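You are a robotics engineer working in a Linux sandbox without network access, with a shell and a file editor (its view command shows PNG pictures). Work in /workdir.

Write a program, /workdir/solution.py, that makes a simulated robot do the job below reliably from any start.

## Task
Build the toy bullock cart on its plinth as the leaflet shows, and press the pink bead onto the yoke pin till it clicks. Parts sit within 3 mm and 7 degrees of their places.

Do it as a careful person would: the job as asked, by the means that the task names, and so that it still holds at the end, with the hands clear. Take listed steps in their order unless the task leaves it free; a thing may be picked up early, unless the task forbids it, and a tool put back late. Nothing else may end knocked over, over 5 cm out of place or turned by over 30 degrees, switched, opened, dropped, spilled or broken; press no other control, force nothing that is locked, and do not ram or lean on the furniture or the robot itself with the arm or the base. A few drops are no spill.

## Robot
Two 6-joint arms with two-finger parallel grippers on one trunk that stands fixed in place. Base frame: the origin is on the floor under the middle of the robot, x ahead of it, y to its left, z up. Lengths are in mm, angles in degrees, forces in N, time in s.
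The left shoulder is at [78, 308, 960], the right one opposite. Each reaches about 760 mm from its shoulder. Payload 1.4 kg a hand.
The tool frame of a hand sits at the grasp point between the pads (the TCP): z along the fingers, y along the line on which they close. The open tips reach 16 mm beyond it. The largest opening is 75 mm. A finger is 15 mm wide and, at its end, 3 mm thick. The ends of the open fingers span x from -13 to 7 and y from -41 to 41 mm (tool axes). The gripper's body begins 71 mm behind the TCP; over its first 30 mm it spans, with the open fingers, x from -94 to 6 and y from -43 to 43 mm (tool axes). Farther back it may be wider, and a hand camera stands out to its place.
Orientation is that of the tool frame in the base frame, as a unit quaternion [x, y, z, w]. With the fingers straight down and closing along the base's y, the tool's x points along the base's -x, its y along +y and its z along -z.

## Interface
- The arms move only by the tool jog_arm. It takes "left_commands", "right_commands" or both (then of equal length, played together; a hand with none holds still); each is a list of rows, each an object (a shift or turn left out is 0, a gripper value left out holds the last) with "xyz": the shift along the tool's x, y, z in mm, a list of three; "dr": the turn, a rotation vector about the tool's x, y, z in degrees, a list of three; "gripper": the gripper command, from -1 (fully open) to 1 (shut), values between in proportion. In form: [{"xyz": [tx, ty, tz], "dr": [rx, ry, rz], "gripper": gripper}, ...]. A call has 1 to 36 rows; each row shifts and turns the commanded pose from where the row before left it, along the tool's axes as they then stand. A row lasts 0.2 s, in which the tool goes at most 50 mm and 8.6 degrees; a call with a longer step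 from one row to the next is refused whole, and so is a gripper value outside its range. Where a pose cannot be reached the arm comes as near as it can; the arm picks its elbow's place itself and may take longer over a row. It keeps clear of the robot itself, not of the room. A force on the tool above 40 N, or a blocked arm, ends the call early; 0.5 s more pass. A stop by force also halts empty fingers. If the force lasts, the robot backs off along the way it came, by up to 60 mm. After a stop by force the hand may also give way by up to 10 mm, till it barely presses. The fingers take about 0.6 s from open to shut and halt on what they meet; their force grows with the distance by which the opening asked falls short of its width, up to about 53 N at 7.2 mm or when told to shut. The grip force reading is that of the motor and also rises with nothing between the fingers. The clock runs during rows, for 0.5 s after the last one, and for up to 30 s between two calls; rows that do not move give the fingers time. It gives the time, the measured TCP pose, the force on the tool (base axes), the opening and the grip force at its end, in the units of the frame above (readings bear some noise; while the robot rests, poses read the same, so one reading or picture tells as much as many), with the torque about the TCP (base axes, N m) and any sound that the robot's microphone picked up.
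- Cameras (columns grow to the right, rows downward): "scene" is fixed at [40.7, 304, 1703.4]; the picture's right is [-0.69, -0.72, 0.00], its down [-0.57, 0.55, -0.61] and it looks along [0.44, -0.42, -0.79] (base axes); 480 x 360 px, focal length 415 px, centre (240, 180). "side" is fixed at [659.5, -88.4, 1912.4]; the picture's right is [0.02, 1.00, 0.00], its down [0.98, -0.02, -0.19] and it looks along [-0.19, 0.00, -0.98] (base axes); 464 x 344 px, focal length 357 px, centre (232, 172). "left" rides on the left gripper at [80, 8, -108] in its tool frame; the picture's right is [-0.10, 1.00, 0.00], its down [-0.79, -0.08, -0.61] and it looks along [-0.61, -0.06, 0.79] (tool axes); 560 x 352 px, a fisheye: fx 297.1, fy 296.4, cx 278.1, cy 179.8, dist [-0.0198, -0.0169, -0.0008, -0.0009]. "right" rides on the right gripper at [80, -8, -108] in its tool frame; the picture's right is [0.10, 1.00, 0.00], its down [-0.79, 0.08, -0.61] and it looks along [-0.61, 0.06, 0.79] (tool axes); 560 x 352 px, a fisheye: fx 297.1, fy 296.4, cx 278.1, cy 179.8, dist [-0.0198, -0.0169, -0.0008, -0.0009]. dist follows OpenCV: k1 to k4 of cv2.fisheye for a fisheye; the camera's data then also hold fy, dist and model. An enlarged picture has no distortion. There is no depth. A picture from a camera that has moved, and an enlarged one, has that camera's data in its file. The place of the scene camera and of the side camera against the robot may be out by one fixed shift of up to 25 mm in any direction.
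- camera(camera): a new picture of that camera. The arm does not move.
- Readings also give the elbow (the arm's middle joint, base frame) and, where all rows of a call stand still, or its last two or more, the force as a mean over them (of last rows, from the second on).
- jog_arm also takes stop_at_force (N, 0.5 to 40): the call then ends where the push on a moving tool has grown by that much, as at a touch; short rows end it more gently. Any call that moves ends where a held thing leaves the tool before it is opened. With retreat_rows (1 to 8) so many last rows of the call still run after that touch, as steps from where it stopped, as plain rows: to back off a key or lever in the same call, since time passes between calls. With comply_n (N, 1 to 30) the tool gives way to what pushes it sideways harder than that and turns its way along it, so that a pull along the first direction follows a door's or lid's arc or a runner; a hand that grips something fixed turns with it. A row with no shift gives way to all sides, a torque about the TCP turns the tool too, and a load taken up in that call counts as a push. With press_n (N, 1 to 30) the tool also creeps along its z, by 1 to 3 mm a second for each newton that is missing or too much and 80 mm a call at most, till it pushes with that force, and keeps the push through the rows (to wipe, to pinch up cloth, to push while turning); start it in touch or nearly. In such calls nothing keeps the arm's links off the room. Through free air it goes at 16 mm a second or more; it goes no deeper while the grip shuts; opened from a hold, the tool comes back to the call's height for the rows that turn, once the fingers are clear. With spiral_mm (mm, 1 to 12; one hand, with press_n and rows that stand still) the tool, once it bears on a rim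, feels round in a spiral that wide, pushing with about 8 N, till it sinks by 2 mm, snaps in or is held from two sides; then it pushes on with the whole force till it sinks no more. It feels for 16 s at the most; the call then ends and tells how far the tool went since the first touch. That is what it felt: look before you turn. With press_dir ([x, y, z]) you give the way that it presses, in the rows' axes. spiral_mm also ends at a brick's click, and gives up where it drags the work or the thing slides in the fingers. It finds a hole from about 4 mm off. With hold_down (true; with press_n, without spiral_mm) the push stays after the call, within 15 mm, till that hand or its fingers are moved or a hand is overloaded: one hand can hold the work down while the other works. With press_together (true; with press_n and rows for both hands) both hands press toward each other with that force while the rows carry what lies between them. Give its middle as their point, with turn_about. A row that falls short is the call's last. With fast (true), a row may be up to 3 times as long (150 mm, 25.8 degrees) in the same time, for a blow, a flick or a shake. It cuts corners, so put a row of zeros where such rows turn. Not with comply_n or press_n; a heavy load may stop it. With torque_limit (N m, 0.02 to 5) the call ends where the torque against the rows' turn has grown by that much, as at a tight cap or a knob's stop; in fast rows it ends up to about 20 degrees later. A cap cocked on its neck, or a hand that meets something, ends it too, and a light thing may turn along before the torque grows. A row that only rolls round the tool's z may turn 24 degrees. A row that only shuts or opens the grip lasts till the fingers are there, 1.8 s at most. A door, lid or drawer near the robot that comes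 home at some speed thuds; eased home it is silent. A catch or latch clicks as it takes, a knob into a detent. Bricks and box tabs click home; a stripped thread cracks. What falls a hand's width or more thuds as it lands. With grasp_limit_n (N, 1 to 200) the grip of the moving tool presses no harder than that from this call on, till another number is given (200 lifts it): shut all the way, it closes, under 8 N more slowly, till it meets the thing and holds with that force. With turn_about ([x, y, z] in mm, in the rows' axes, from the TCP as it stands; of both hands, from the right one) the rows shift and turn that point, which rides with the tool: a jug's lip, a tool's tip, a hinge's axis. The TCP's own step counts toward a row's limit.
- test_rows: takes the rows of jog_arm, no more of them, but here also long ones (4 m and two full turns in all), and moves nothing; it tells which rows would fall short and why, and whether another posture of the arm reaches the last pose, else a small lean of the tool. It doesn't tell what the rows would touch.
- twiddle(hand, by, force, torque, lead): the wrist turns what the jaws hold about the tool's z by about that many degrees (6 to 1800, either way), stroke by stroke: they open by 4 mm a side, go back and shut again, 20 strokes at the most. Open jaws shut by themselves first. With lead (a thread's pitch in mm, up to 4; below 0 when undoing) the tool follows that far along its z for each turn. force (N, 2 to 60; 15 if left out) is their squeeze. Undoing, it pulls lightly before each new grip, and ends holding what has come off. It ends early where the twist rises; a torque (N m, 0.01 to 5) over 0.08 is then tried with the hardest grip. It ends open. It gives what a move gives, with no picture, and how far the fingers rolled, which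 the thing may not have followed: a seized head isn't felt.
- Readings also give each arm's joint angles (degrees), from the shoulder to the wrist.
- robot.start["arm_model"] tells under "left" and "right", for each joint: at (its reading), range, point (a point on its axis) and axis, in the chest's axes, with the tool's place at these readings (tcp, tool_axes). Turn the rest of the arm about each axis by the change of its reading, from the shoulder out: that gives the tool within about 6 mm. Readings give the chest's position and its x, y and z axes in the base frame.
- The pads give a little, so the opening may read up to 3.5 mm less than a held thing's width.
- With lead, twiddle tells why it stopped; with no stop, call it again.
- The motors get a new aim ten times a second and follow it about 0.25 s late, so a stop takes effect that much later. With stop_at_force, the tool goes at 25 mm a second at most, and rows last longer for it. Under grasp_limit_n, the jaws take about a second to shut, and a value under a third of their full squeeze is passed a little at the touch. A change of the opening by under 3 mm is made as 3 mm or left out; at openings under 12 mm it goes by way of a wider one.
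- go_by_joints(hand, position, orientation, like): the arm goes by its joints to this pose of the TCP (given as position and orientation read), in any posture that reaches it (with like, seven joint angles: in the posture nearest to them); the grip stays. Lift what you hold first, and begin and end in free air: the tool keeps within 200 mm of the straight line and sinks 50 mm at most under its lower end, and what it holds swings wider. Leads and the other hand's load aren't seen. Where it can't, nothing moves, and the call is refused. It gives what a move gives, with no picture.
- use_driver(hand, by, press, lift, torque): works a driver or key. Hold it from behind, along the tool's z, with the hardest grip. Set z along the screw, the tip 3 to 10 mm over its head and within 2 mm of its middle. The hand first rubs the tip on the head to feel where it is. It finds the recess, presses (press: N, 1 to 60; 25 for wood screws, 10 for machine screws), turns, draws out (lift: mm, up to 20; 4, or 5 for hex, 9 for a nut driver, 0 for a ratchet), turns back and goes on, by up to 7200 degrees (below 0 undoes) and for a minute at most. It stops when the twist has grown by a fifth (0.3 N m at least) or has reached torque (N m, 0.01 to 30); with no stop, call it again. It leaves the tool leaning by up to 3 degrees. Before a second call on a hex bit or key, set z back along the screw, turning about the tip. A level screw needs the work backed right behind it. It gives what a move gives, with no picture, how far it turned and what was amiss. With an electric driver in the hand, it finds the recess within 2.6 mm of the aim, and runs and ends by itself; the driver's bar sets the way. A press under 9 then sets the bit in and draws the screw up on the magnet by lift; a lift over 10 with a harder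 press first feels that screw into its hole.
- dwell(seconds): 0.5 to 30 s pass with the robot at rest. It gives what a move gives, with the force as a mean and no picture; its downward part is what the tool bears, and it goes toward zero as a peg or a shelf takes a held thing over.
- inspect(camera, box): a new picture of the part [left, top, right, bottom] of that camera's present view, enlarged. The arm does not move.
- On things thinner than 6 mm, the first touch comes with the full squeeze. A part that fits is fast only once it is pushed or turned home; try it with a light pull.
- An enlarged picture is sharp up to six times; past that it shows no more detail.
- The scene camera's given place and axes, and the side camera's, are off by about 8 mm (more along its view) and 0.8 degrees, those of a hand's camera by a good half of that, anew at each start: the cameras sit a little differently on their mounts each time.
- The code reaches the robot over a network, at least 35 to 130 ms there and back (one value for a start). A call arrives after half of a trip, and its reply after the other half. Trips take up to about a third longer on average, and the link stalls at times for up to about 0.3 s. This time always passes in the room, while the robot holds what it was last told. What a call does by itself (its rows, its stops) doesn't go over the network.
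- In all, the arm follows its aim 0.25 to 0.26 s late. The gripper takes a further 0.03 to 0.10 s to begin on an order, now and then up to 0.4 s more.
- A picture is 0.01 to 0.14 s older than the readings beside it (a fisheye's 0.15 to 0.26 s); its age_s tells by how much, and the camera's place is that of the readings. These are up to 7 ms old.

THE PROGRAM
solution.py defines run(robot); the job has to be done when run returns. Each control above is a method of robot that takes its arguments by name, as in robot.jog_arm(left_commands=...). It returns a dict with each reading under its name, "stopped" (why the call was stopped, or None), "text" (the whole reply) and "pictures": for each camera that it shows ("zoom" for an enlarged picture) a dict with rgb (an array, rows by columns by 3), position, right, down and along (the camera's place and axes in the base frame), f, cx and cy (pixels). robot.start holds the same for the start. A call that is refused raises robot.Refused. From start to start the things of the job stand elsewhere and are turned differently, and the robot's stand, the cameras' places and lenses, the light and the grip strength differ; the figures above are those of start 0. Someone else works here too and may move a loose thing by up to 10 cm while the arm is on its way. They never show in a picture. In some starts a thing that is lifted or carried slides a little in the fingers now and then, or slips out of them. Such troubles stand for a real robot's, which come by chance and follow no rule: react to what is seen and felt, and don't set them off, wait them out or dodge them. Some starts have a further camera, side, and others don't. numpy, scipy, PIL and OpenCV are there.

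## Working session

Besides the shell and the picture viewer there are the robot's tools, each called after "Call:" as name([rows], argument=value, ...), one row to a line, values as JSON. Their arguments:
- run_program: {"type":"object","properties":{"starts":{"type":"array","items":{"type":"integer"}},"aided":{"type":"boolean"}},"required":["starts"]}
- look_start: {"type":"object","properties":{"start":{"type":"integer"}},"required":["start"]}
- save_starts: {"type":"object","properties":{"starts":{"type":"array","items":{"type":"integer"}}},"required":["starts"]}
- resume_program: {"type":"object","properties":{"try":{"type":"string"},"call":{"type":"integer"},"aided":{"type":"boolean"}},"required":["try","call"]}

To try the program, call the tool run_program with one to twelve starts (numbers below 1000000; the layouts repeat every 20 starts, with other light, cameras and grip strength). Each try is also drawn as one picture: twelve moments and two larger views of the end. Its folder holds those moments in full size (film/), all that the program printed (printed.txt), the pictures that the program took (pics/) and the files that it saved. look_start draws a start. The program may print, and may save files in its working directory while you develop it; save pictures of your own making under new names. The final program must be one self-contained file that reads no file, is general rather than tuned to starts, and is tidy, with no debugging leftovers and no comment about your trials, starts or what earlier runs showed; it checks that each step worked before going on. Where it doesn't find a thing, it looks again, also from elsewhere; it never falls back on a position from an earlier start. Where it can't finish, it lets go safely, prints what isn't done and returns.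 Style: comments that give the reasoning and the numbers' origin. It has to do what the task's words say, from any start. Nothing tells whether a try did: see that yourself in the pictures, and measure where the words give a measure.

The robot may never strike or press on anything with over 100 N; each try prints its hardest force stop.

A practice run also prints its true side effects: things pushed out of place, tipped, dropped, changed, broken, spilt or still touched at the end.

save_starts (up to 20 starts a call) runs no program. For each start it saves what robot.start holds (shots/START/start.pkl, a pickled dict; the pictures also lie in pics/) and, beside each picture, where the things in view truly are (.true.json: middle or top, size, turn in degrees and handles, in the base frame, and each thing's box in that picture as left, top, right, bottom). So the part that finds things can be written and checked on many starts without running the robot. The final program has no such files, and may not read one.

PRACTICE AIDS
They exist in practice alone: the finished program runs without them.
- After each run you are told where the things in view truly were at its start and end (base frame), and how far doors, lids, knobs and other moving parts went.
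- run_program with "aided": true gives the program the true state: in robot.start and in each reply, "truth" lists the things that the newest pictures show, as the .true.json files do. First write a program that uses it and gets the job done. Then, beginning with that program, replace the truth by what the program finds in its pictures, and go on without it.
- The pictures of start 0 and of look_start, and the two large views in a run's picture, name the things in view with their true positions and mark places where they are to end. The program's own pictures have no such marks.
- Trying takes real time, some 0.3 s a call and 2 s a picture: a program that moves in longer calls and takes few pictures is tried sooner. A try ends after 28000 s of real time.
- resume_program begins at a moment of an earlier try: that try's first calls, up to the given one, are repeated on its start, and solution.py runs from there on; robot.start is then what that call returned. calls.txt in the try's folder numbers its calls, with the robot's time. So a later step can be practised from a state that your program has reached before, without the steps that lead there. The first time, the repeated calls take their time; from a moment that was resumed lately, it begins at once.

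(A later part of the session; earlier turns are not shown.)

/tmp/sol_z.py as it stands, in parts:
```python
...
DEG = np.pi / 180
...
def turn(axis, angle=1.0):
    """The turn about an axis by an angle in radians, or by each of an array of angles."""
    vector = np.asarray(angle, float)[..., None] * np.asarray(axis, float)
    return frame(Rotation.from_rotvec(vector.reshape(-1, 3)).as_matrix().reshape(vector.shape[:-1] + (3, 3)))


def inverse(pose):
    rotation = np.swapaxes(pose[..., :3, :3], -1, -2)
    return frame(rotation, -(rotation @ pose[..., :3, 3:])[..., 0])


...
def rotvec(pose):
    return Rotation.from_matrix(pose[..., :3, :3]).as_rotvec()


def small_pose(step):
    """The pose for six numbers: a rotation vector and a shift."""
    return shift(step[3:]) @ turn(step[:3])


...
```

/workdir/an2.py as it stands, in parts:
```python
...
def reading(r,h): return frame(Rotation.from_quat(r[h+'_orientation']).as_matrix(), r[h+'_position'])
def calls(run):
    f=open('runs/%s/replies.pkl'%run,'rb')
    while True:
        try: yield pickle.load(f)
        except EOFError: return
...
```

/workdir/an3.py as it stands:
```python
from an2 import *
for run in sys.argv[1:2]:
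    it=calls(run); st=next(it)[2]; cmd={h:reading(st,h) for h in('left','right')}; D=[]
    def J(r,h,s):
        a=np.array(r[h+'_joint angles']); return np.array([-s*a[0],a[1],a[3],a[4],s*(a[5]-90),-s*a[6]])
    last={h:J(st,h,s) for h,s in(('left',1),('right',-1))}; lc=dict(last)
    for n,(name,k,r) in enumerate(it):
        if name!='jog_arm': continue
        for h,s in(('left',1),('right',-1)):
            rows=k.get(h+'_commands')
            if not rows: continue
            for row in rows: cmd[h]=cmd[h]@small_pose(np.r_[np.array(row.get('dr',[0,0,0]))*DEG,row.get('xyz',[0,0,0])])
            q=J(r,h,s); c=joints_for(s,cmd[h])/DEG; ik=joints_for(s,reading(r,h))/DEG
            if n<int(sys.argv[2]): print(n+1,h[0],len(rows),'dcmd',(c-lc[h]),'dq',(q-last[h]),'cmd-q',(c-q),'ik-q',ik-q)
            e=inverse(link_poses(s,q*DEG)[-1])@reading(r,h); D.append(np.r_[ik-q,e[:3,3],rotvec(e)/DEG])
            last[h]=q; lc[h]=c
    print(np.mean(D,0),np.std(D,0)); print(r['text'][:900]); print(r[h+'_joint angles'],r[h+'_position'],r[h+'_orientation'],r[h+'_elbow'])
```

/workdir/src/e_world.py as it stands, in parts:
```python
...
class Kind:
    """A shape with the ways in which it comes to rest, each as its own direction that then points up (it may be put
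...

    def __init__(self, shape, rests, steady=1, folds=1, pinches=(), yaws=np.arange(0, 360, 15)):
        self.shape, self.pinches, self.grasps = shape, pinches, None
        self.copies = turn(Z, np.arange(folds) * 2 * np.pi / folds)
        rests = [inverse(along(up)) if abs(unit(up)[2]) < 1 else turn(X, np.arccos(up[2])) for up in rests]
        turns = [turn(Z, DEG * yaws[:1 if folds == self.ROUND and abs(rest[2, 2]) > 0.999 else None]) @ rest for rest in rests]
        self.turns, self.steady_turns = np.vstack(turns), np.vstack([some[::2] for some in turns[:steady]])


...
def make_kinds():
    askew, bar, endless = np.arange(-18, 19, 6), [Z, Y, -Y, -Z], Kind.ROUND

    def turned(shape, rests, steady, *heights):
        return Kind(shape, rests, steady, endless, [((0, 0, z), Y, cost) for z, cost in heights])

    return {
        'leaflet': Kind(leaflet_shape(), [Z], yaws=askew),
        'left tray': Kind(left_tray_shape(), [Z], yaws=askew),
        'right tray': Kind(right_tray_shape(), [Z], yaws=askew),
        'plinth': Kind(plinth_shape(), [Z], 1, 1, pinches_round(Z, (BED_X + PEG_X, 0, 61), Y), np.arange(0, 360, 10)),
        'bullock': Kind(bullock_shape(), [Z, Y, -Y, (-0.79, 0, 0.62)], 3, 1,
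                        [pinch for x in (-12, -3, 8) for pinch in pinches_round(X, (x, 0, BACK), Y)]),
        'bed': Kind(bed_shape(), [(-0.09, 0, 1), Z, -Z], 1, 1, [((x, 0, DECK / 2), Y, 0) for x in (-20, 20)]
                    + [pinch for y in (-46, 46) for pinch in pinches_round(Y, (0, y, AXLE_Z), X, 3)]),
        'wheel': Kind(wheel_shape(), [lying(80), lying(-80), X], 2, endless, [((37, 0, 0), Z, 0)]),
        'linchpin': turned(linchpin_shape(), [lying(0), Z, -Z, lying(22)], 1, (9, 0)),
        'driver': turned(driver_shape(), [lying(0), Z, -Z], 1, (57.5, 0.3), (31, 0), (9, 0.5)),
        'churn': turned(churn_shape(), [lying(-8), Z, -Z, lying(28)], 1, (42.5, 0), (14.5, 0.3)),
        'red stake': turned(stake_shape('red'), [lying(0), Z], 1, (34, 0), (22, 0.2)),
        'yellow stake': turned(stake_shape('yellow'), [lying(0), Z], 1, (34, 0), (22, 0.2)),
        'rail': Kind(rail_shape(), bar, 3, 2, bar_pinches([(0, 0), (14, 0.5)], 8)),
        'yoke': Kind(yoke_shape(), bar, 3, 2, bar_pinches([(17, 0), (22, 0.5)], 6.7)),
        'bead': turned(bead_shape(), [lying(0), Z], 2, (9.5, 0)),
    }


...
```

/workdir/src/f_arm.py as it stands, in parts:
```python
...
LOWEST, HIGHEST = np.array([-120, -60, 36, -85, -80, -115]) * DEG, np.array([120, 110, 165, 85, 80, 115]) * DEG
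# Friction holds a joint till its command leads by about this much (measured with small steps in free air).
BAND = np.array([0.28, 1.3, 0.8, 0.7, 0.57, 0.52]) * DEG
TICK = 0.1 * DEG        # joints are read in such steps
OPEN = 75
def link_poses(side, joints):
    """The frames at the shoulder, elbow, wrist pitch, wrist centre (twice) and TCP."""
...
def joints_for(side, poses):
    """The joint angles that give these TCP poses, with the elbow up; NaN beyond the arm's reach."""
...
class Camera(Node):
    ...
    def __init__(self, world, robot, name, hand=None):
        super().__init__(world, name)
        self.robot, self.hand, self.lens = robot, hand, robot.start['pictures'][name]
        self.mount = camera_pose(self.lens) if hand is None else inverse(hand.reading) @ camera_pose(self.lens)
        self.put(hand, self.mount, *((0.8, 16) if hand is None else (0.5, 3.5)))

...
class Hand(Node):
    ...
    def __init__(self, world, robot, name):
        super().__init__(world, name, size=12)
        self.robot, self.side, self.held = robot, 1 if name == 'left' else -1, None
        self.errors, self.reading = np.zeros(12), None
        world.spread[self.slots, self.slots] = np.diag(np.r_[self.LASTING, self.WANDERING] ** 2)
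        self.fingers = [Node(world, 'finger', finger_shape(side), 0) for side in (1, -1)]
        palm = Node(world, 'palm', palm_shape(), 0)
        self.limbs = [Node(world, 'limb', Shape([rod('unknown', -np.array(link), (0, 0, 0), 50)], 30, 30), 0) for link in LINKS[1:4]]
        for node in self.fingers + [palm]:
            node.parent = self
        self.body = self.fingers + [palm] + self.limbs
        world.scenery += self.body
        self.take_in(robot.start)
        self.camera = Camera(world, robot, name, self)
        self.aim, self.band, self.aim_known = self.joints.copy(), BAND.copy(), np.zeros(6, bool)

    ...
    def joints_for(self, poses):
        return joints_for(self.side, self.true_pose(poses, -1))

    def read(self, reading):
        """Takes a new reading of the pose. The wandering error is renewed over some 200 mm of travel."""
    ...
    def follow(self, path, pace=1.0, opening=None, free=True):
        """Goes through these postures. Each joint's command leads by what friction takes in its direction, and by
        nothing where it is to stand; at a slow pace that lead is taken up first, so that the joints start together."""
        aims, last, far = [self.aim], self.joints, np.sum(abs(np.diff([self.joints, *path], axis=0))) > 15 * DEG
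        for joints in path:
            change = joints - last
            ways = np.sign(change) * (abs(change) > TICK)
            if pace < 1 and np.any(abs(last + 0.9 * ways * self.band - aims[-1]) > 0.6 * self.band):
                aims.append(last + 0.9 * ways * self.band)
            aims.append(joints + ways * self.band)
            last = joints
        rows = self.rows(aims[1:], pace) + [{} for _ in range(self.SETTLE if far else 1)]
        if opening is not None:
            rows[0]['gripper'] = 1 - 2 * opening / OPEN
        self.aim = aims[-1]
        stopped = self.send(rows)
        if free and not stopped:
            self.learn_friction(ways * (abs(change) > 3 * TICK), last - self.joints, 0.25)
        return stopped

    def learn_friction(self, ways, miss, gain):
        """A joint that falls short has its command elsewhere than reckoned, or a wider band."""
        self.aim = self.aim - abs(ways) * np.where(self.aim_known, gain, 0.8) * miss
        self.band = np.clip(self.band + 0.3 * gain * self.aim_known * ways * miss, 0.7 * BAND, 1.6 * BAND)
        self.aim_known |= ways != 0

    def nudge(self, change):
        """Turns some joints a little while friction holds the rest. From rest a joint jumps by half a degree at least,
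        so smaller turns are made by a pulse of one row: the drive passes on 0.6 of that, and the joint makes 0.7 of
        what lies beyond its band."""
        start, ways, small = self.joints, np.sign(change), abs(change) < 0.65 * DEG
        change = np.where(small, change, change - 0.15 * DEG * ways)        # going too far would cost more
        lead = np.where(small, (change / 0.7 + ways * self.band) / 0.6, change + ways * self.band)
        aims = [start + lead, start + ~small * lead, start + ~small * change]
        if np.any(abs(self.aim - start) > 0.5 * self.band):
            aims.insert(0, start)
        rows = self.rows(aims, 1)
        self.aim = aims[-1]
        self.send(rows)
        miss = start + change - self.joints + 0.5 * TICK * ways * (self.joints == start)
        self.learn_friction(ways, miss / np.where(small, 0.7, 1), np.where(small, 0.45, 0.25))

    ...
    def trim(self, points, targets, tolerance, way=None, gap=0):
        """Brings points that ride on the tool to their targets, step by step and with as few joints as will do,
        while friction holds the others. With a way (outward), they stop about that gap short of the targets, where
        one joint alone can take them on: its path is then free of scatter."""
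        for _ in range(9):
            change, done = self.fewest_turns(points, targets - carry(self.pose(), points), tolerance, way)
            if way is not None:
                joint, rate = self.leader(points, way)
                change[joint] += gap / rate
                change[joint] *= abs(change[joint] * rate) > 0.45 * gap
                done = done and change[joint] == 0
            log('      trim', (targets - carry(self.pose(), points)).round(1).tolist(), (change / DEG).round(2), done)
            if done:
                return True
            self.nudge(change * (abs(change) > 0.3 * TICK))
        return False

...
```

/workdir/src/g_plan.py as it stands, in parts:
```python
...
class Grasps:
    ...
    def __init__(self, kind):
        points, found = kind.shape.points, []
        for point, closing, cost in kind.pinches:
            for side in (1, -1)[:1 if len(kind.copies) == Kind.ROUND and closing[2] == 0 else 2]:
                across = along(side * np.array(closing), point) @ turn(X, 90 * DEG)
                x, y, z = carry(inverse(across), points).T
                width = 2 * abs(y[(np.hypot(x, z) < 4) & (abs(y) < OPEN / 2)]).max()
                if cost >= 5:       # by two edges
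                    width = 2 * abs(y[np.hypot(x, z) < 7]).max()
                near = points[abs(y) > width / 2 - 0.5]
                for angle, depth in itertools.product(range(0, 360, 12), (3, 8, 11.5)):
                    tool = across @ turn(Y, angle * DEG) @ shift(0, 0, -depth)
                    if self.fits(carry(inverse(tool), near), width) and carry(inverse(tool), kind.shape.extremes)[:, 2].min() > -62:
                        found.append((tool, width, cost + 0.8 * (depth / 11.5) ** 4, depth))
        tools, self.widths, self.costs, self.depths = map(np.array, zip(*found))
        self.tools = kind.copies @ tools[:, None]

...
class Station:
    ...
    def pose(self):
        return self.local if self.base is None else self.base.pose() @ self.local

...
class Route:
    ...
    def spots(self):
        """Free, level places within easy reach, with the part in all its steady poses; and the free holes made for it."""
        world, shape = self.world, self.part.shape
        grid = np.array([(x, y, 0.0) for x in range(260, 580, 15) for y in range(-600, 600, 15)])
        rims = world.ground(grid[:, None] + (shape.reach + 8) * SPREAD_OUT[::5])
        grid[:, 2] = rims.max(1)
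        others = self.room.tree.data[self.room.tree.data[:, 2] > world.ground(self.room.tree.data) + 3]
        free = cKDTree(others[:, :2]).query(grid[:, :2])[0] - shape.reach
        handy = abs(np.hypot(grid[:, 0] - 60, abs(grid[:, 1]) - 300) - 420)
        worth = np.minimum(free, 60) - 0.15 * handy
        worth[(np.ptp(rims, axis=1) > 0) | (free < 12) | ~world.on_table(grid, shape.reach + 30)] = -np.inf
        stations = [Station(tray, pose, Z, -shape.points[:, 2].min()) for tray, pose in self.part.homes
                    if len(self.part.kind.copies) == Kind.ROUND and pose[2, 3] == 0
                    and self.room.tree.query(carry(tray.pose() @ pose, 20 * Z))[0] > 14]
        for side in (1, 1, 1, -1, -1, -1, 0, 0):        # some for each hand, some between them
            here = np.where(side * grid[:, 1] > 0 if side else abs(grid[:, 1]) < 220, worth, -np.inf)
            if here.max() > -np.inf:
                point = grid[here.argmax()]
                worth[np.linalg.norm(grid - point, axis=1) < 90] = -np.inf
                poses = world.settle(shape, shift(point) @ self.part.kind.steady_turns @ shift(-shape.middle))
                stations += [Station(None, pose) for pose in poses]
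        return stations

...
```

```bash
cd /workdir && cat an2.py | head -30; python an3.py 021_start1 60 2>&1 | sed 's/ik-q.*//' | head -64; grep RES runs/021_start1/printed.txt
```

```text
import sys,pickle,dev,numpy as np
NS=dev.load(); globals().update(NS); np.set_printoptions(suppress=True,linewidth=200,precision=2)
def reading(r,h): return frame(Rotation.from_quat(r[h+'_orientation']).as_matrix(), r[h+'_position'])
def calls(run):
    f=open('runs/%s/replies.pkl'%run,'rb')
    while True:
        try: yield pickle.load(f)
        except EOFError: return
if __name__=='__main__':
  for run in sys.argv[1:]:
    it=calls(run); st=next(it)[2]; cmd={h:reading(st,h) for h in('left','right')}; last={h:joints_for(s,cmd[h]) for h,s in(('left',1),('right',-1))}; lc=dict(last)
    for n,(name,k,r) in enumerate(it):
        if name!='jog_arm': continue
        for h,s in(('left',1),('right',-1)):
            rows=k.get(h+'_commands')
            if not rows: continue
            for row in rows: cmd[h]=cmd[h]@small_pose(np.r_[np.array(row.get('dr',[0,0,0]))*DEG,row.get('xyz',[0,0,0])])
            q=joints_for(s,reading(r,h)); c=joints_for(s,cmd[h])
            print(n+1,h[0],len(rows),'dcmd',(c-lc[h])/DEG,'dq',(q-last[h])/DEG,'cmd-q',(c-q)/DEG,r['stopped'] or '')
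            last[h]=q; lc[h]=c
1 r 20 dcmd [ 86.8   19.87  -8.32 -55.59  -1.81  17.29] dq [ 87.2  17.9  -7.  -54.1  -1.5  17.1] cmd-q [-0.4   1.97 -1.32 -1.49 -0.31  0.19] 
2 r 3 dcmd [-1.12  1.82  3.57 -4.24  1.38 -1.25] dq [-1.3  2.3  2.3 -4.3  0.5 -0.6] cmd-q [-0.22  1.49 -0.05 -1.43  0.58 -0.46] 
3 r 4 dcmd [-0.17 -1.02 -0.5   0.08  0.58  0.79] dq [ 0.   1.   0.  -0.8  0.6  0.4] cmd-q [-0.38 -0.53 -0.55 -0.56  0.56 -0.07] 
4 r 4 dcmd [ 0.    0.05 -0.   -0.07 -0.3  -0.15] dq [ 0.   0.  -0.1 -0.2  0.5  0.2] cmd-q [-0.38 -0.49 -0.45 -0.42 -0.24 -0.41] 
5 r 4 dcmd [ 0.    0.38 -0.11 -0.11  0.53  0.3 ] dq [ 0.  -0.6  0.   0.   0.1  0.3] cmd-q [-0.38  0.49 -0.56 -0.53  0.19 -0.42] 
6 r 4 dcmd [-0.   -0.62  0.02  0.18  0.1   0.26] dq [-0.1  0.   0.   0.1  0.1 -0.4] cmd-q [-0.28 -0.13 -0.55 -0.46  0.19  0.24] 
7 r 3 dcmd [-0.1   0.   -0.    0.2  -0.   -0.24] dq [0.  0.  0.  0.  0.1 0.4] cmd-q [-0.38 -0.13 -0.55 -0.26  0.09 -0.39] 
8 r 4 dcmd [-0.    0.   -0.    0.13  0.11  0.38] dq [-0.1  0.  -0.1  0.4  0.   0. ] cmd-q [-0.28 -0.13 -0.45 -0.52  0.19 -0.01] 
9 r 3 dcmd [-0.1   0.   -0.1   0.24  0.    0.  ] dq [-0.1  0.   0.  -0.1  0.4  0.2] cmd-q [-0.28 -0.13 -0.55 -0.18 -0.21 -0.21] 
10 r 4 dcmd [-0.1   0.   -0.   -0.11  0.32  0.13] dq [ 0.   0.  -0.1  0.   0.3  0. ] cmd-q [-0.38 -0.13 -0.45 -0.29 -0.18 -0.08] 
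11 r 3 dcmd [ 0.  -0.  -0.1  0.   0.2  0. ] dq [0. 0. 0. 0. 0. 0.] cmd-q [-0.38 -0.13 -0.55 -0.29  0.02 -0.08] 
12 r 3 dcmd [-0.    2.08 -0.04  0.14 -0.13  0.  ] dq [0.  0.8 0.  0.  0.  0. ] cmd-q [-0.38  1.15 -0.59 -0.15 -0.11 -0.08] 
13 r 6 dcmd [-13.76 -14.85  -0.66  26.26  -2.36   2.29] dq [-14.2 -12.6   0.   25.1  -1.9   1.8] cmd-q [ 0.06 -1.09 -1.24  1.01 -0.56  0.41] 
14 r 3 dcmd [ 0.59  3.1   4.82 -5.43  0.61 -0.98] dq [ 0.4  0.9  2.9 -3.2  0.1  0. ] cmd-q [ 0.25  1.1   0.68 -1.22 -0.05 -0.57] 
15 r 4 dcmd [-0.37 -0.1  -0.96  0.99  0.09  1.22] dq [-0.1  1.2  0.  -0.5  0.   0.6] cmd-q [-0.02 -0.19 -0.28  0.27  0.04  0.06] 
16 r 3 dcmd [-0.1   0.07 -0.   -0.34  0.    0.68] dq [0.  0.  0.  0.2 0.  0.6] cmd-q [-0.12 -0.12 -0.28 -0.27  0.04  0.14] 
17 r 3 dcmd [ 0.    2.23 -0.02  0.21  0.   -0.07] dq [0. 1. 0. 0. 0. 0.] cmd-q [-0.12  1.11 -0.29 -0.06  0.04  0.07] 
18 r 7 dcmd [  7.13   3.04 -10.    14.77   2.59  42.39] dq [ 6.7  3.2 -9.3 14.1  1.8 42.1] cmd-q [ 0.31  0.95 -1.    0.61  0.83  0.36] 
19 r 3 dcmd [ 0.08  0.59  4.87 -5.52  0.07 -0.97] dq [ 0.1  0.6  3.4 -4.1  0.1  0. ] cmd-q [ 0.28  0.95  0.47 -0.82  0.8  -0.61] 
20 r 4 dcmd [-0.36 -0.27 -0.78  0.75  0.07  0.62] dq [-0.1  0.6  0.  -0.8  0.7  0. ] cmd-q [ 0.03  0.08 -0.31  0.74  0.18  0.  ] 
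21 r 4 dcmd [-0.1  -0.17  0.   -0.61 -0.09  0.  ] dq [-0.2  0.4  0.   0.3  0.5 -0.1] cmd-q [ 0.13 -0.49 -0.3  -0.18 -0.41  0.1 ] 
22 r 4 dcmd [-0.2   0.39 -0.    0.28  0.51 -0.1 ] dq [ 0.   0.   0.  -0.2  0.5  0.1] cmd-q [-0.07 -0.1  -0.31  0.31 -0.41 -0.1 ] 
23 r 4 dcmd [-0.   -0.    0.   -0.1   0.51  0.1 ] dq [0.  0.  0.  0.2 0.1 0. ] cmd-q [-0.07 -0.1  -0.31  0.01  0.    0.  ] 
24 r 3 dcmd [ 0.    2.22  0.    0.18  0.1  -0.  ] dq [0.  1.2 0.  0.  0.  0. ] cmd-q [-0.07  0.92 -0.3   0.19  0.1   0.  ] 
25 r 5 dcmd [ -7.96  10.54 -19.72  -6.57  -1.8    3.86] dq [ -7.7   9.8 -18.9  -5.6  -1.3   3.7] cmd-q [-0.32  1.66 -1.12 -0.78 -0.39  0.16] 
26 r 3 dcmd [ 0.23  0.69  4.89 -3.92  1.3  -0.99] dq [ 0.   1.2  3.1 -3.2  0.2 -0.2] cmd-q [-0.09  1.15  0.67 -1.5   0.71 -0.62] 
27 r 4 dcmd [ 0.03 -0.26 -0.95 -0.2  -0.55  0.55] dq [-0.1  1.1  0.  -1.1 -0.1 -0.3] cmd-q [ 0.03 -0.21 -0.29 -0.6   0.26  0.23] 
28 r 4 dcmd [-0.1   0.18 -0.   -0.17 -0.3  -0.32] dq [ 0.   0.   0.  -0.3 -0.1  0. ] cmd-q [-0.07 -0.03 -0.29 -0.47  0.06 -0.09] 
29 r 3 dcmd [-0.   -0.    0.    0.19 -0.1   0.  ] dq [ 0.   0.  -0.1 -0.3  0.1  0. ] cmd-q [-0.07 -0.03 -0.19  0.02 -0.14 -0.09] 
30 r 3 dcmd [-0.    1.99 -0.15 -0.33  0.09 -0.  ] dq [ 0.1  0.8  0.1 -0.1  0.   0. ] cmd-q [-0.17  1.16 -0.45 -0.22 -0.05 -0.09] 
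31 r 4 dcmd [  3.04 -19.04  20.15  -4.99   1.38   8.25] dq [  2.6 -17.7  18.9  -4.1   0.9   7.5] cmd-q [ 0.27 -0.18  0.8  -1.1   0.43  0.66] 
32 r 3 dcmd [ 0.03  3.58  2.79 -3.72 -1.41  0.1 ] dq [ 0.   2.3  3.5 -3.8 -0.5  0.2] cmd-q [ 0.29  1.1   0.09 -1.02 -0.48  0.56] 
33 r 4 dcmd [-0.35 -0.25 -0.36 -0.05  0.89 -0.57] dq [-0.2  0.8  0.  -0.5  0.3  0.2] cmd-q [ 0.14  0.05 -0.27 -0.57  0.11 -0.21] 
34 r 4 dcmd [-0.2   0.1  -0.    0.15  0.46  0.25] dq [ 0.   0.   0.  -0.7  0.4  0.3] cmd-q [-0.06  0.15 -0.27  0.28  0.17 -0.25] 
35 r 4 dcmd [-0.    0.   -0.   -0.48 -0.17  0.27] dq [0.  0.  0.  0.3 0.3 0. ] cmd-q [-0.06  0.15 -0.27 -0.5  -0.3   0.02] 
36 r 3 dcmd [ 0.    2.06 -0.02  0.34  0.34 -0.  ] dq [0.  1.4 0.  0.  0.  0. ] cmd-q [-0.05  0.8  -0.29 -0.16  0.04  0.02] 
37 r 5 dcmd [  2.35  14.16 -39.75  41.23  -2.76  -4.42] dq [  1.9  13.9 -38.9  40.1  -1.9  -3.9] cmd-q [ 0.39  1.07 -1.14  0.97 -0.82 -0.49] 
38 r 3 dcmd [ 0.07 -2.39  6.14 -5.81 -0.04  0.49] dq [ 0.  -0.1  3.4 -3.4 -0.1  0.1] cmd-q [ 0.47 -1.22  1.6  -1.44 -0.76 -0.1 ] 
39 r 4 dcmd [-0.47  2.8  -1.69  1.29  0.76  0.1 ] dq [-0.1  1.4  0.1 -0.3  0.6 -0.4] cmd-q [ 0.09  0.18 -0.19  0.15 -0.6   0.4 ] 
40 r 4 dcmd [-0.1  -0.14  0.1  -0.14  0.49 -0.26] dq [0.  0.1 0.  0.2 0.1 0.2] cmd-q [-0.01 -0.06 -0.09 -0.19 -0.2  -0.07] 
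41 r 3 dcmd [-0.    0.23 -0.    0.13  0.11  0.18] dq [ 0.   0.   0.  -0.5  0.   0. ] cmd-q [-0.01  0.17 -0.09  0.44 -0.09  0.11] 
42 r 3 dcmd [-0.    0.   -0.   -0.25 -0.   -0.  ] dq [-0.1  0.   0.   0.7  0.   0. ] cmd-q [ 0.09  0.17 -0.09 -0.51 -0.09  0.11] 
43 r 4 dcmd [-0.1 -0.   0.   0.5  0.   0. ] dq [ 0.   0.1  0.  -0.3  0.2  0. ] cmd-q [-0.01  0.07 -0.09  0.3  -0.29  0.11] 
44 r 3 dcmd [-0.    2.23 -0.01 -0.3   0.26 -0.  ] dq [0.  0.9 0.  0.  0.  0. ] cmd-q [-0.01  1.4  -0.1  -0.   -0.03  0.11] 
45 r 6 dcmd [ -9.17 -25.58  41.04 -44.32   1.63   5.19] dq [ -9.3 -22.5  39.8 -42.9   1.3   4.7] cmd-q [ 0.12 -1.68  1.14 -1.42  0.3   0.6 ] 
46 r 3 dcmd [ 0.57  3.42  2.68 -4.13 -1.49 -0.43] dq [ 0.4  1.1  2.8 -3.8 -0.5  0. ] cmd-q [ 0.29  0.64  1.02 -1.75 -0.69  0.17] 
47 r 4 dcmd [-0.19 -0.24 -0.95  0.29  0.55 -1.17] dq [-0.1  0.4  0.  -0.8  0.  -0.8] cmd-q [ 0.19  0.    0.07 -0.66 -0.14 -0.2 ] 
48 r 3 dcmd [-0.1  -0.11  0.    0.17  0.    0.23] dq [ 0.   0.6  0.  -0.6  0.   0.2] cmd-q [ 0.09 -0.7   0.07  0.11 -0.14 -0.17] 
49 r 4 dcmd [-0.    0.41 -0.   -0.42  0.    0.27] dq [ 0.  -0.2  0.   0.2  0.   0.2] cmd-q [ 0.09 -0.09  0.07 -0.51 -0.14 -0.1 ] 
50 r 3 dcmd [-0.    1.68 -0.01  0.25  0.    0.15] dq [0.  0.8 0.  0.  0.1 0. ] cmd-q [ 0.09  0.79  0.06 -0.26 -0.23  0.05] 
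51 r 12 dcmd [ 25.1  -14.31   3.27   9.5   -5.45 -60.78] dq [ 25.1 -12.1   2.6   8.2  -5.1 -59.8] cmd-q [ 0.09 -1.42  0.73  1.04 -0.58 -0.93] 
52 r 3 dcmd [-0.53  3.26  2.93 -5.43  1.46 -0.15] dq [-0.3  0.9  3.3 -3.4  0.5 -0.6] cmd-q [-0.15  0.94  0.36 -0.99  0.39 -0.48] 
53 r 4 dcmd [ 0.22 -0.47 -0.47  0.05 -0.62  0.37] dq [ 0.2  0.6 -0.1 -0.8  0.   0.4] cmd-q [-0.13 -0.14 -0.01 -0.14 -0.24 -0.5 ] 
54 r 4 dcmd [ 0.2  -0.07 -0.1  -0.01  0.13  0.36] dq [ 0.2  0.7  0.   0.  -0.5 -0.2] cmd-q [-0.13 -0.91 -0.11 -0.16  0.39  0.06] 
55 r 4 dcmd [ 0.2   0.45 -0.    0.   -0.38 -0.21] dq [-0.1 -1.   0.  -0.4 -0.2 -0.1] cmd-q [ 0.17  0.54 -0.11  0.24  0.21 -0.05] 
56 r 4 dcmd [-0.1  -0.58 -0.   -0.17 -0.26 -0.1 ] dq [0.  1.1 0.  0.4 0.  0.1] cmd-q [ 0.07 -1.13 -0.11 -0.33 -0.05 -0.25] 
57 r 4 dcmd [-0.    0.8   0.    0.4   0.12  0.08] dq [ 0.1 -0.6  0.   0.   0.2  0. ] cmd-q [-0.03  0.26 -0.11  0.07 -0.13 -0.17] 
58 r 4 dcmd [ 0.1  -0.51  0.   -0.06  0.16  0.  ] dq [ 0.   0.   0.   0.1 -0.3 -0.1] cmd-q [ 0.07 -0.25 -0.11 -0.09  0.33 -0.07] 
59 r 3 dcmd [-0.   -0.    0.    0.1  -0.28 -0.13] dq [ 0.   0.   0.  -0.3  0.   0. ] cmd-q [ 0.07 -0.25 -0.11  0.31  0.05 -0.2 ] 
60 r 3 dcmd [ 0.    0.   -0.   -0.19  0.    0.  ] dq [ 0.   0.   0.   0.2 -0.1  0.1] cmd-q [ 0.07 -0.25 -0.11 -0.09  0.15 -0.3 ] 
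[-0.   -0.    0.   -0.    0.01 -0.   -0.01  0.   -0.02 -0.   -0.   -0.  ] [0.04 0.05 0.09 0.08 0.07 0.06 0.33 0.27 0.21 0.06 0.07 0.06]
t: 132.7
left_position: [271.9, 445.5, 968.8]
left_orientation: [-0.004, 1.0, 0.002, -0.006]
RES [-7.6 -0.4  0.7] [ 2.  -5.2 -5.9] False 9 1 depth -2.3 miss [0.69 0.52] tilt [0.6 2.4 0.1]
RES [ 3.6 -3.1  1.8] [ 1.1 -0.9  1.4] True 2 1 depth -2.5 miss [0.26] tilt [-0.4  1.9 -1.5]
RES [ 1.4 -1.6 -0.4] [ 0.9 -0.7 -0.7] True 4 1 depth -3.9 miss [0.38 0.35] tilt [ 0.1  2.4 -0. ]
RES [-0.6 -0.3  4.8] [-2.5 -1.  -0.9] True 3 1 depth -3.5 miss [1.02 0.84] tilt [-0.6  0.7  0.1]
RES [1.7 0.6 9. ] [-0.6 -2.8 -5.1] True 3 1 depth -6.2 miss [0.31] tilt [-0.5  2.  -0.3]
RES [ 1.8 -0.4  0.1] [2.8 0.1 3.9] True 5 1 depth -2.0 miss [0.3 0.2] tilt [-0.6  2.2 -0.1]
RES [-0.3 -2.4 -5.1] [-2.4 -1.5 -5.3] True 3 1 depth -2.7 miss [0.5] tilt [-1.1  1.3  0.3]
RES [-0.4  1.6 -0.7] [-1.7 -2.2 -2.8] True 8 1 depth -1.3 miss [0.42 0.33] tilt [-1.5  0.2 -0.1]
RES [ 2.3 -1.4  2.3] [-3.4 -2.2 -1. ] True 4 1 depth -2.1 miss [0.26] tilt [-0.5  0.7  0.2]
RES [-2.6  2.1  0.4] [-2.5 -1.6 -2.4] False 9 1 depth 0.6 miss [0.92 0.84] tilt [-2.4  0.1  0.1]
RES [0.5 2.6 5.8] [-1.2 -0.6  0.4] True 3 1 depth -1.9 miss [0.28] tilt [-1.1  0.5  0.6]
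RES [-1.3  1.   0.3] [-2.1 -0.1 -0.5] True 2 1 depth -5.3 miss [1.28 0.99] tilt [-2.6  0.7  0.2]
RES [-0.3 -1.8 -1.2] [0.6 0.1 0.1] True 3 1 depth -5.6 miss [1.52] tilt [-2.3  1.4  0. ] [0.22 1.17 0.83 0.69 0.69 0.48]
```

```bash
cd /workdir && cat > /tmp/k.py <<'EOF'
import sys; sys.path.insert(0,'/workdir')
from an2 import *
for run in ['021_start1','021_start2','020_start4']:
    it=calls(run); st=next(it)[2]; cmd={h:reading(st,h) for h in('left','right')}; A=[];B=[]
    def J(r,h,s):
        a=np.array(r[h+'_joint angles']); return np.array([-s*a[0],a[1],a[3],a[4],s*(a[5]-90),-s*a[6]])
    for n,(name,k,r) in enumerate(it):
        if name!='jog_arm': continue
        for h,s in(('left',1),('right',-1)):
            rows=k.get(h+'_commands')
            if not rows: continue
            for row in rows: cmd[h]=cmd[h]@small_pose(np.r_[np.array(row.get('dr',[0,0,0]))*DEG,row.get('xyz',[0,0,0])])
            q=J(r,h,s)*DEG; c=joints_for(s,cmd[h])
            T=link_poses(s,q+1e-4*np.eye(7,6))[-1]; Jv=(T[:6,:3,3]-T[6,:3,3])/1e-4/1000; Jw=rotvec(T[:6]@inverse(T[6]))/1e-4
            tau=Jv@np.array(r[h+'_ft_force'])+Jw@np.array(r[h+'_moment'])
            A.append(c-q); B.append(tau)
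    A=np.array(A);B=np.array(B)
    print(run,len(A))
    for j in range(6):
        p=np.polyfit(A[:,j],B[:,j],1); print(j,'K %.1f Nm/rad'%-p[0],'off %.2f'%p[1],'corr %.2f'%np.corrcoef(A[:,j],B[:,j])[0,1],'tau sd %.2f'%B[:,j].std(),'res %.2f'%(B[:,j]-np.polyval(p,A[:,j])).std())
EOF
python /tmp/k.py
```

```text
021_start1 97
0 K 40.2 Nm/rad off -0.03 corr -0.49 tau sd 0.29 res 0.25
1 K 4.9 Nm/rad off 0.08 corr -0.12 tau sd 0.51 res 0.51
2 K 70.4 Nm/rad off 0.16 corr -0.70 tau sd 0.92 res 0.66
3 K -9.2 Nm/rad off 0.29 corr 0.15 tau sd 0.66 res 0.66
4 K 4.0 Nm/rad off -0.01 corr -0.23 tau sd 0.11 res 0.11
5 K 3.2 Nm/rad off 0.00 corr -0.23 tau sd 0.07 res 0.07
021_start2 94
0 K 16.0 Nm/rad off -0.04 corr -0.17 tau sd 0.28 res 0.28
1 K -6.6 Nm/rad off -0.13 corr 0.14 tau sd 0.61 res 0.61
2 K 60.6 Nm/rad off -0.15 corr -0.44 tau sd 1.12 res 1.00
3 K -9.7 Nm/rad off -0.02 corr 0.12 tau sd 0.87 res 0.87
4 K 0.6 Nm/rad off -0.01 corr -0.03 tau sd 0.10 res 0.10
5 K 2.9 Nm/rad off -0.01 corr -0.29 tau sd 0.07 res 0.07
020_start4 221
0 K 27.6 Nm/rad off -0.03 corr -0.28 tau sd 0.24 res 0.23
1 K 18.0 Nm/rad off -0.18 corr -0.52 tau sd 0.35 res 0.30
2 K -78.6 Nm/rad off -0.55 corr 0.19 tau sd 0.44 res 0.43
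3 K 12.9 Nm/rad off -0.23 corr -0.35 tau sd 0.32 res 0.30
4 K 4.1 Nm/rad off -0.01 corr -0.31 tau sd 0.10 res 0.09
5 K 4.4 Nm/rad off 0.02 corr -0.65 tau sd 0.05 res 0.04
```

```bash
cd /workdir && python - <<'EOF'
import re
def sub(f,a,b,n=1):
    s=open('src/'+f).read(); assert s.count(a)>=1,(f,a); open('src/'+f,'w').write(s.replace(a,b) if n==0 else s.replace(a,b,n))
# --- arm: separate lag for steady moves
sub('f_arm.py','''# Friction holds a joint till its command leads by about this much (measured with small steps in free air).
BAND = np.array([0.28, 1.3, 0.8, 0.7, 0.57, 0.52]) * DEG
''','''# Friction makes a joint stop this far short of its command after a sudden step, and after a steady move (measured).
BAND, LAG = np.array([[0.26, 1.2, 0.8, 0.7, 0.6, 0.5], [0.27, 1.2, 0.95, 1.1, 0.62, 0.55]]) * DEG
''')
sub('f_arm.py','''self.aim, self.band, self.aim_known = self.joints.copy(), BAND.copy(), np.zeros(6, bool)''',
 '''self.aim, self.aim_known, self.band, self.lag = self.joints.copy(), np.zeros(6, bool), BAND.copy(), LAG.copy()''')
sub('f_arm.py','''            aims.append(joints + ways * self.band)''','''            aims.append(joints + ways * self.lag)''')
sub('f_arm.py','''self.learn_friction(ways * (abs(change) > 3 * TICK), last - self.joints, 0.25)''','''self.learn_friction(self.lag, LAG, ways * (abs(change) > 3 * TICK), last - self.joints, 0.25)''')
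sub('f_arm.py','''def learn_friction(self, ways, miss, gain):''','''def learn_friction(self, band, usual, ways, miss, gain):''')
sub('f_arm.py','''self.band = np.clip(self.band + 0.3 * gain * self.aim_known * ways * miss, 0.7 * BAND, 1.6 * BAND)''','''band[:] = np.clip(band + 0.3 * gain * self.aim_known * ways * miss, 0.7 * usual, 1.6 * usual)''')
sub('f_arm.py','''self.learn_friction(ways, miss / np.where''','''self.learn_friction(self.band, BAND, ways, miss / np.where''')
sub('f_arm.py','''change[joint] *= abs(change[joint] * rate) > 0.45 * gap''','''change[joint] *= not -gap < change[joint] * rate < 0.55 * gap''')
# --- kinds: round flag, wheel flips
sub('e_world.py','''    def __init__(self, shape, rests, steady=1, folds=1, pinches=(), yaws=np.arange(0, 360, 15)):
        self.shape, self.pinches, self.grasps = shape, pinches, None
        self.copies = turn(Z, np.arange(folds) * 2 * np.pi / folds)
''','''    def __init__(self, shape, rests, steady=1, folds=1, pinches=(), yaws=np.arange(0, 360, 15), flips=(0,)):
        self.shape, self.pinches, self.grasps, self.round = shape, pinches, None, folds == self.ROUND
        self.copies = np.vstack([turn(Z, np.arange(folds) * 2 * np.pi / folds) @ turn(X, flip * DEG) for flip in flips])
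''')
sub('e_world.py','''if folds == self.ROUND and abs''','''if self.round and abs''')
sub('e_world.py','''[((37, 0, 0), Z, 0)]),''','''[((37, 0, 0), Z, 0)], flips=(0, 180)),''')
sub('g_plan.py','''[:1 if len(kind.copies) == Kind.ROUND and closing[2] == 0 else 2]:''','''[:1 if kind.round else 2]:''')
sub('g_plan.py','''if len(self.part.kind.copies) == Kind.ROUND and pose[2, 3] == 0''','''if self.part not in world.racked''')
EOF
grep -n "ROUND" src/*
```

```text
src/e_world.py:9:    ROUND = 24
src/e_world.py:12:        self.shape, self.pinches, self.grasps, self.round = shape, pinches, None, folds == self.ROUND
src/e_world.py:36:    askew, bar, endless = np.arange(-18, 19, 6), [Z, Y, -Y, -Z], Kind.ROUND
src/i_job.py:16:            stuck = part.parent is not None and len(part.kind.copies) == Kind.ROUND
```

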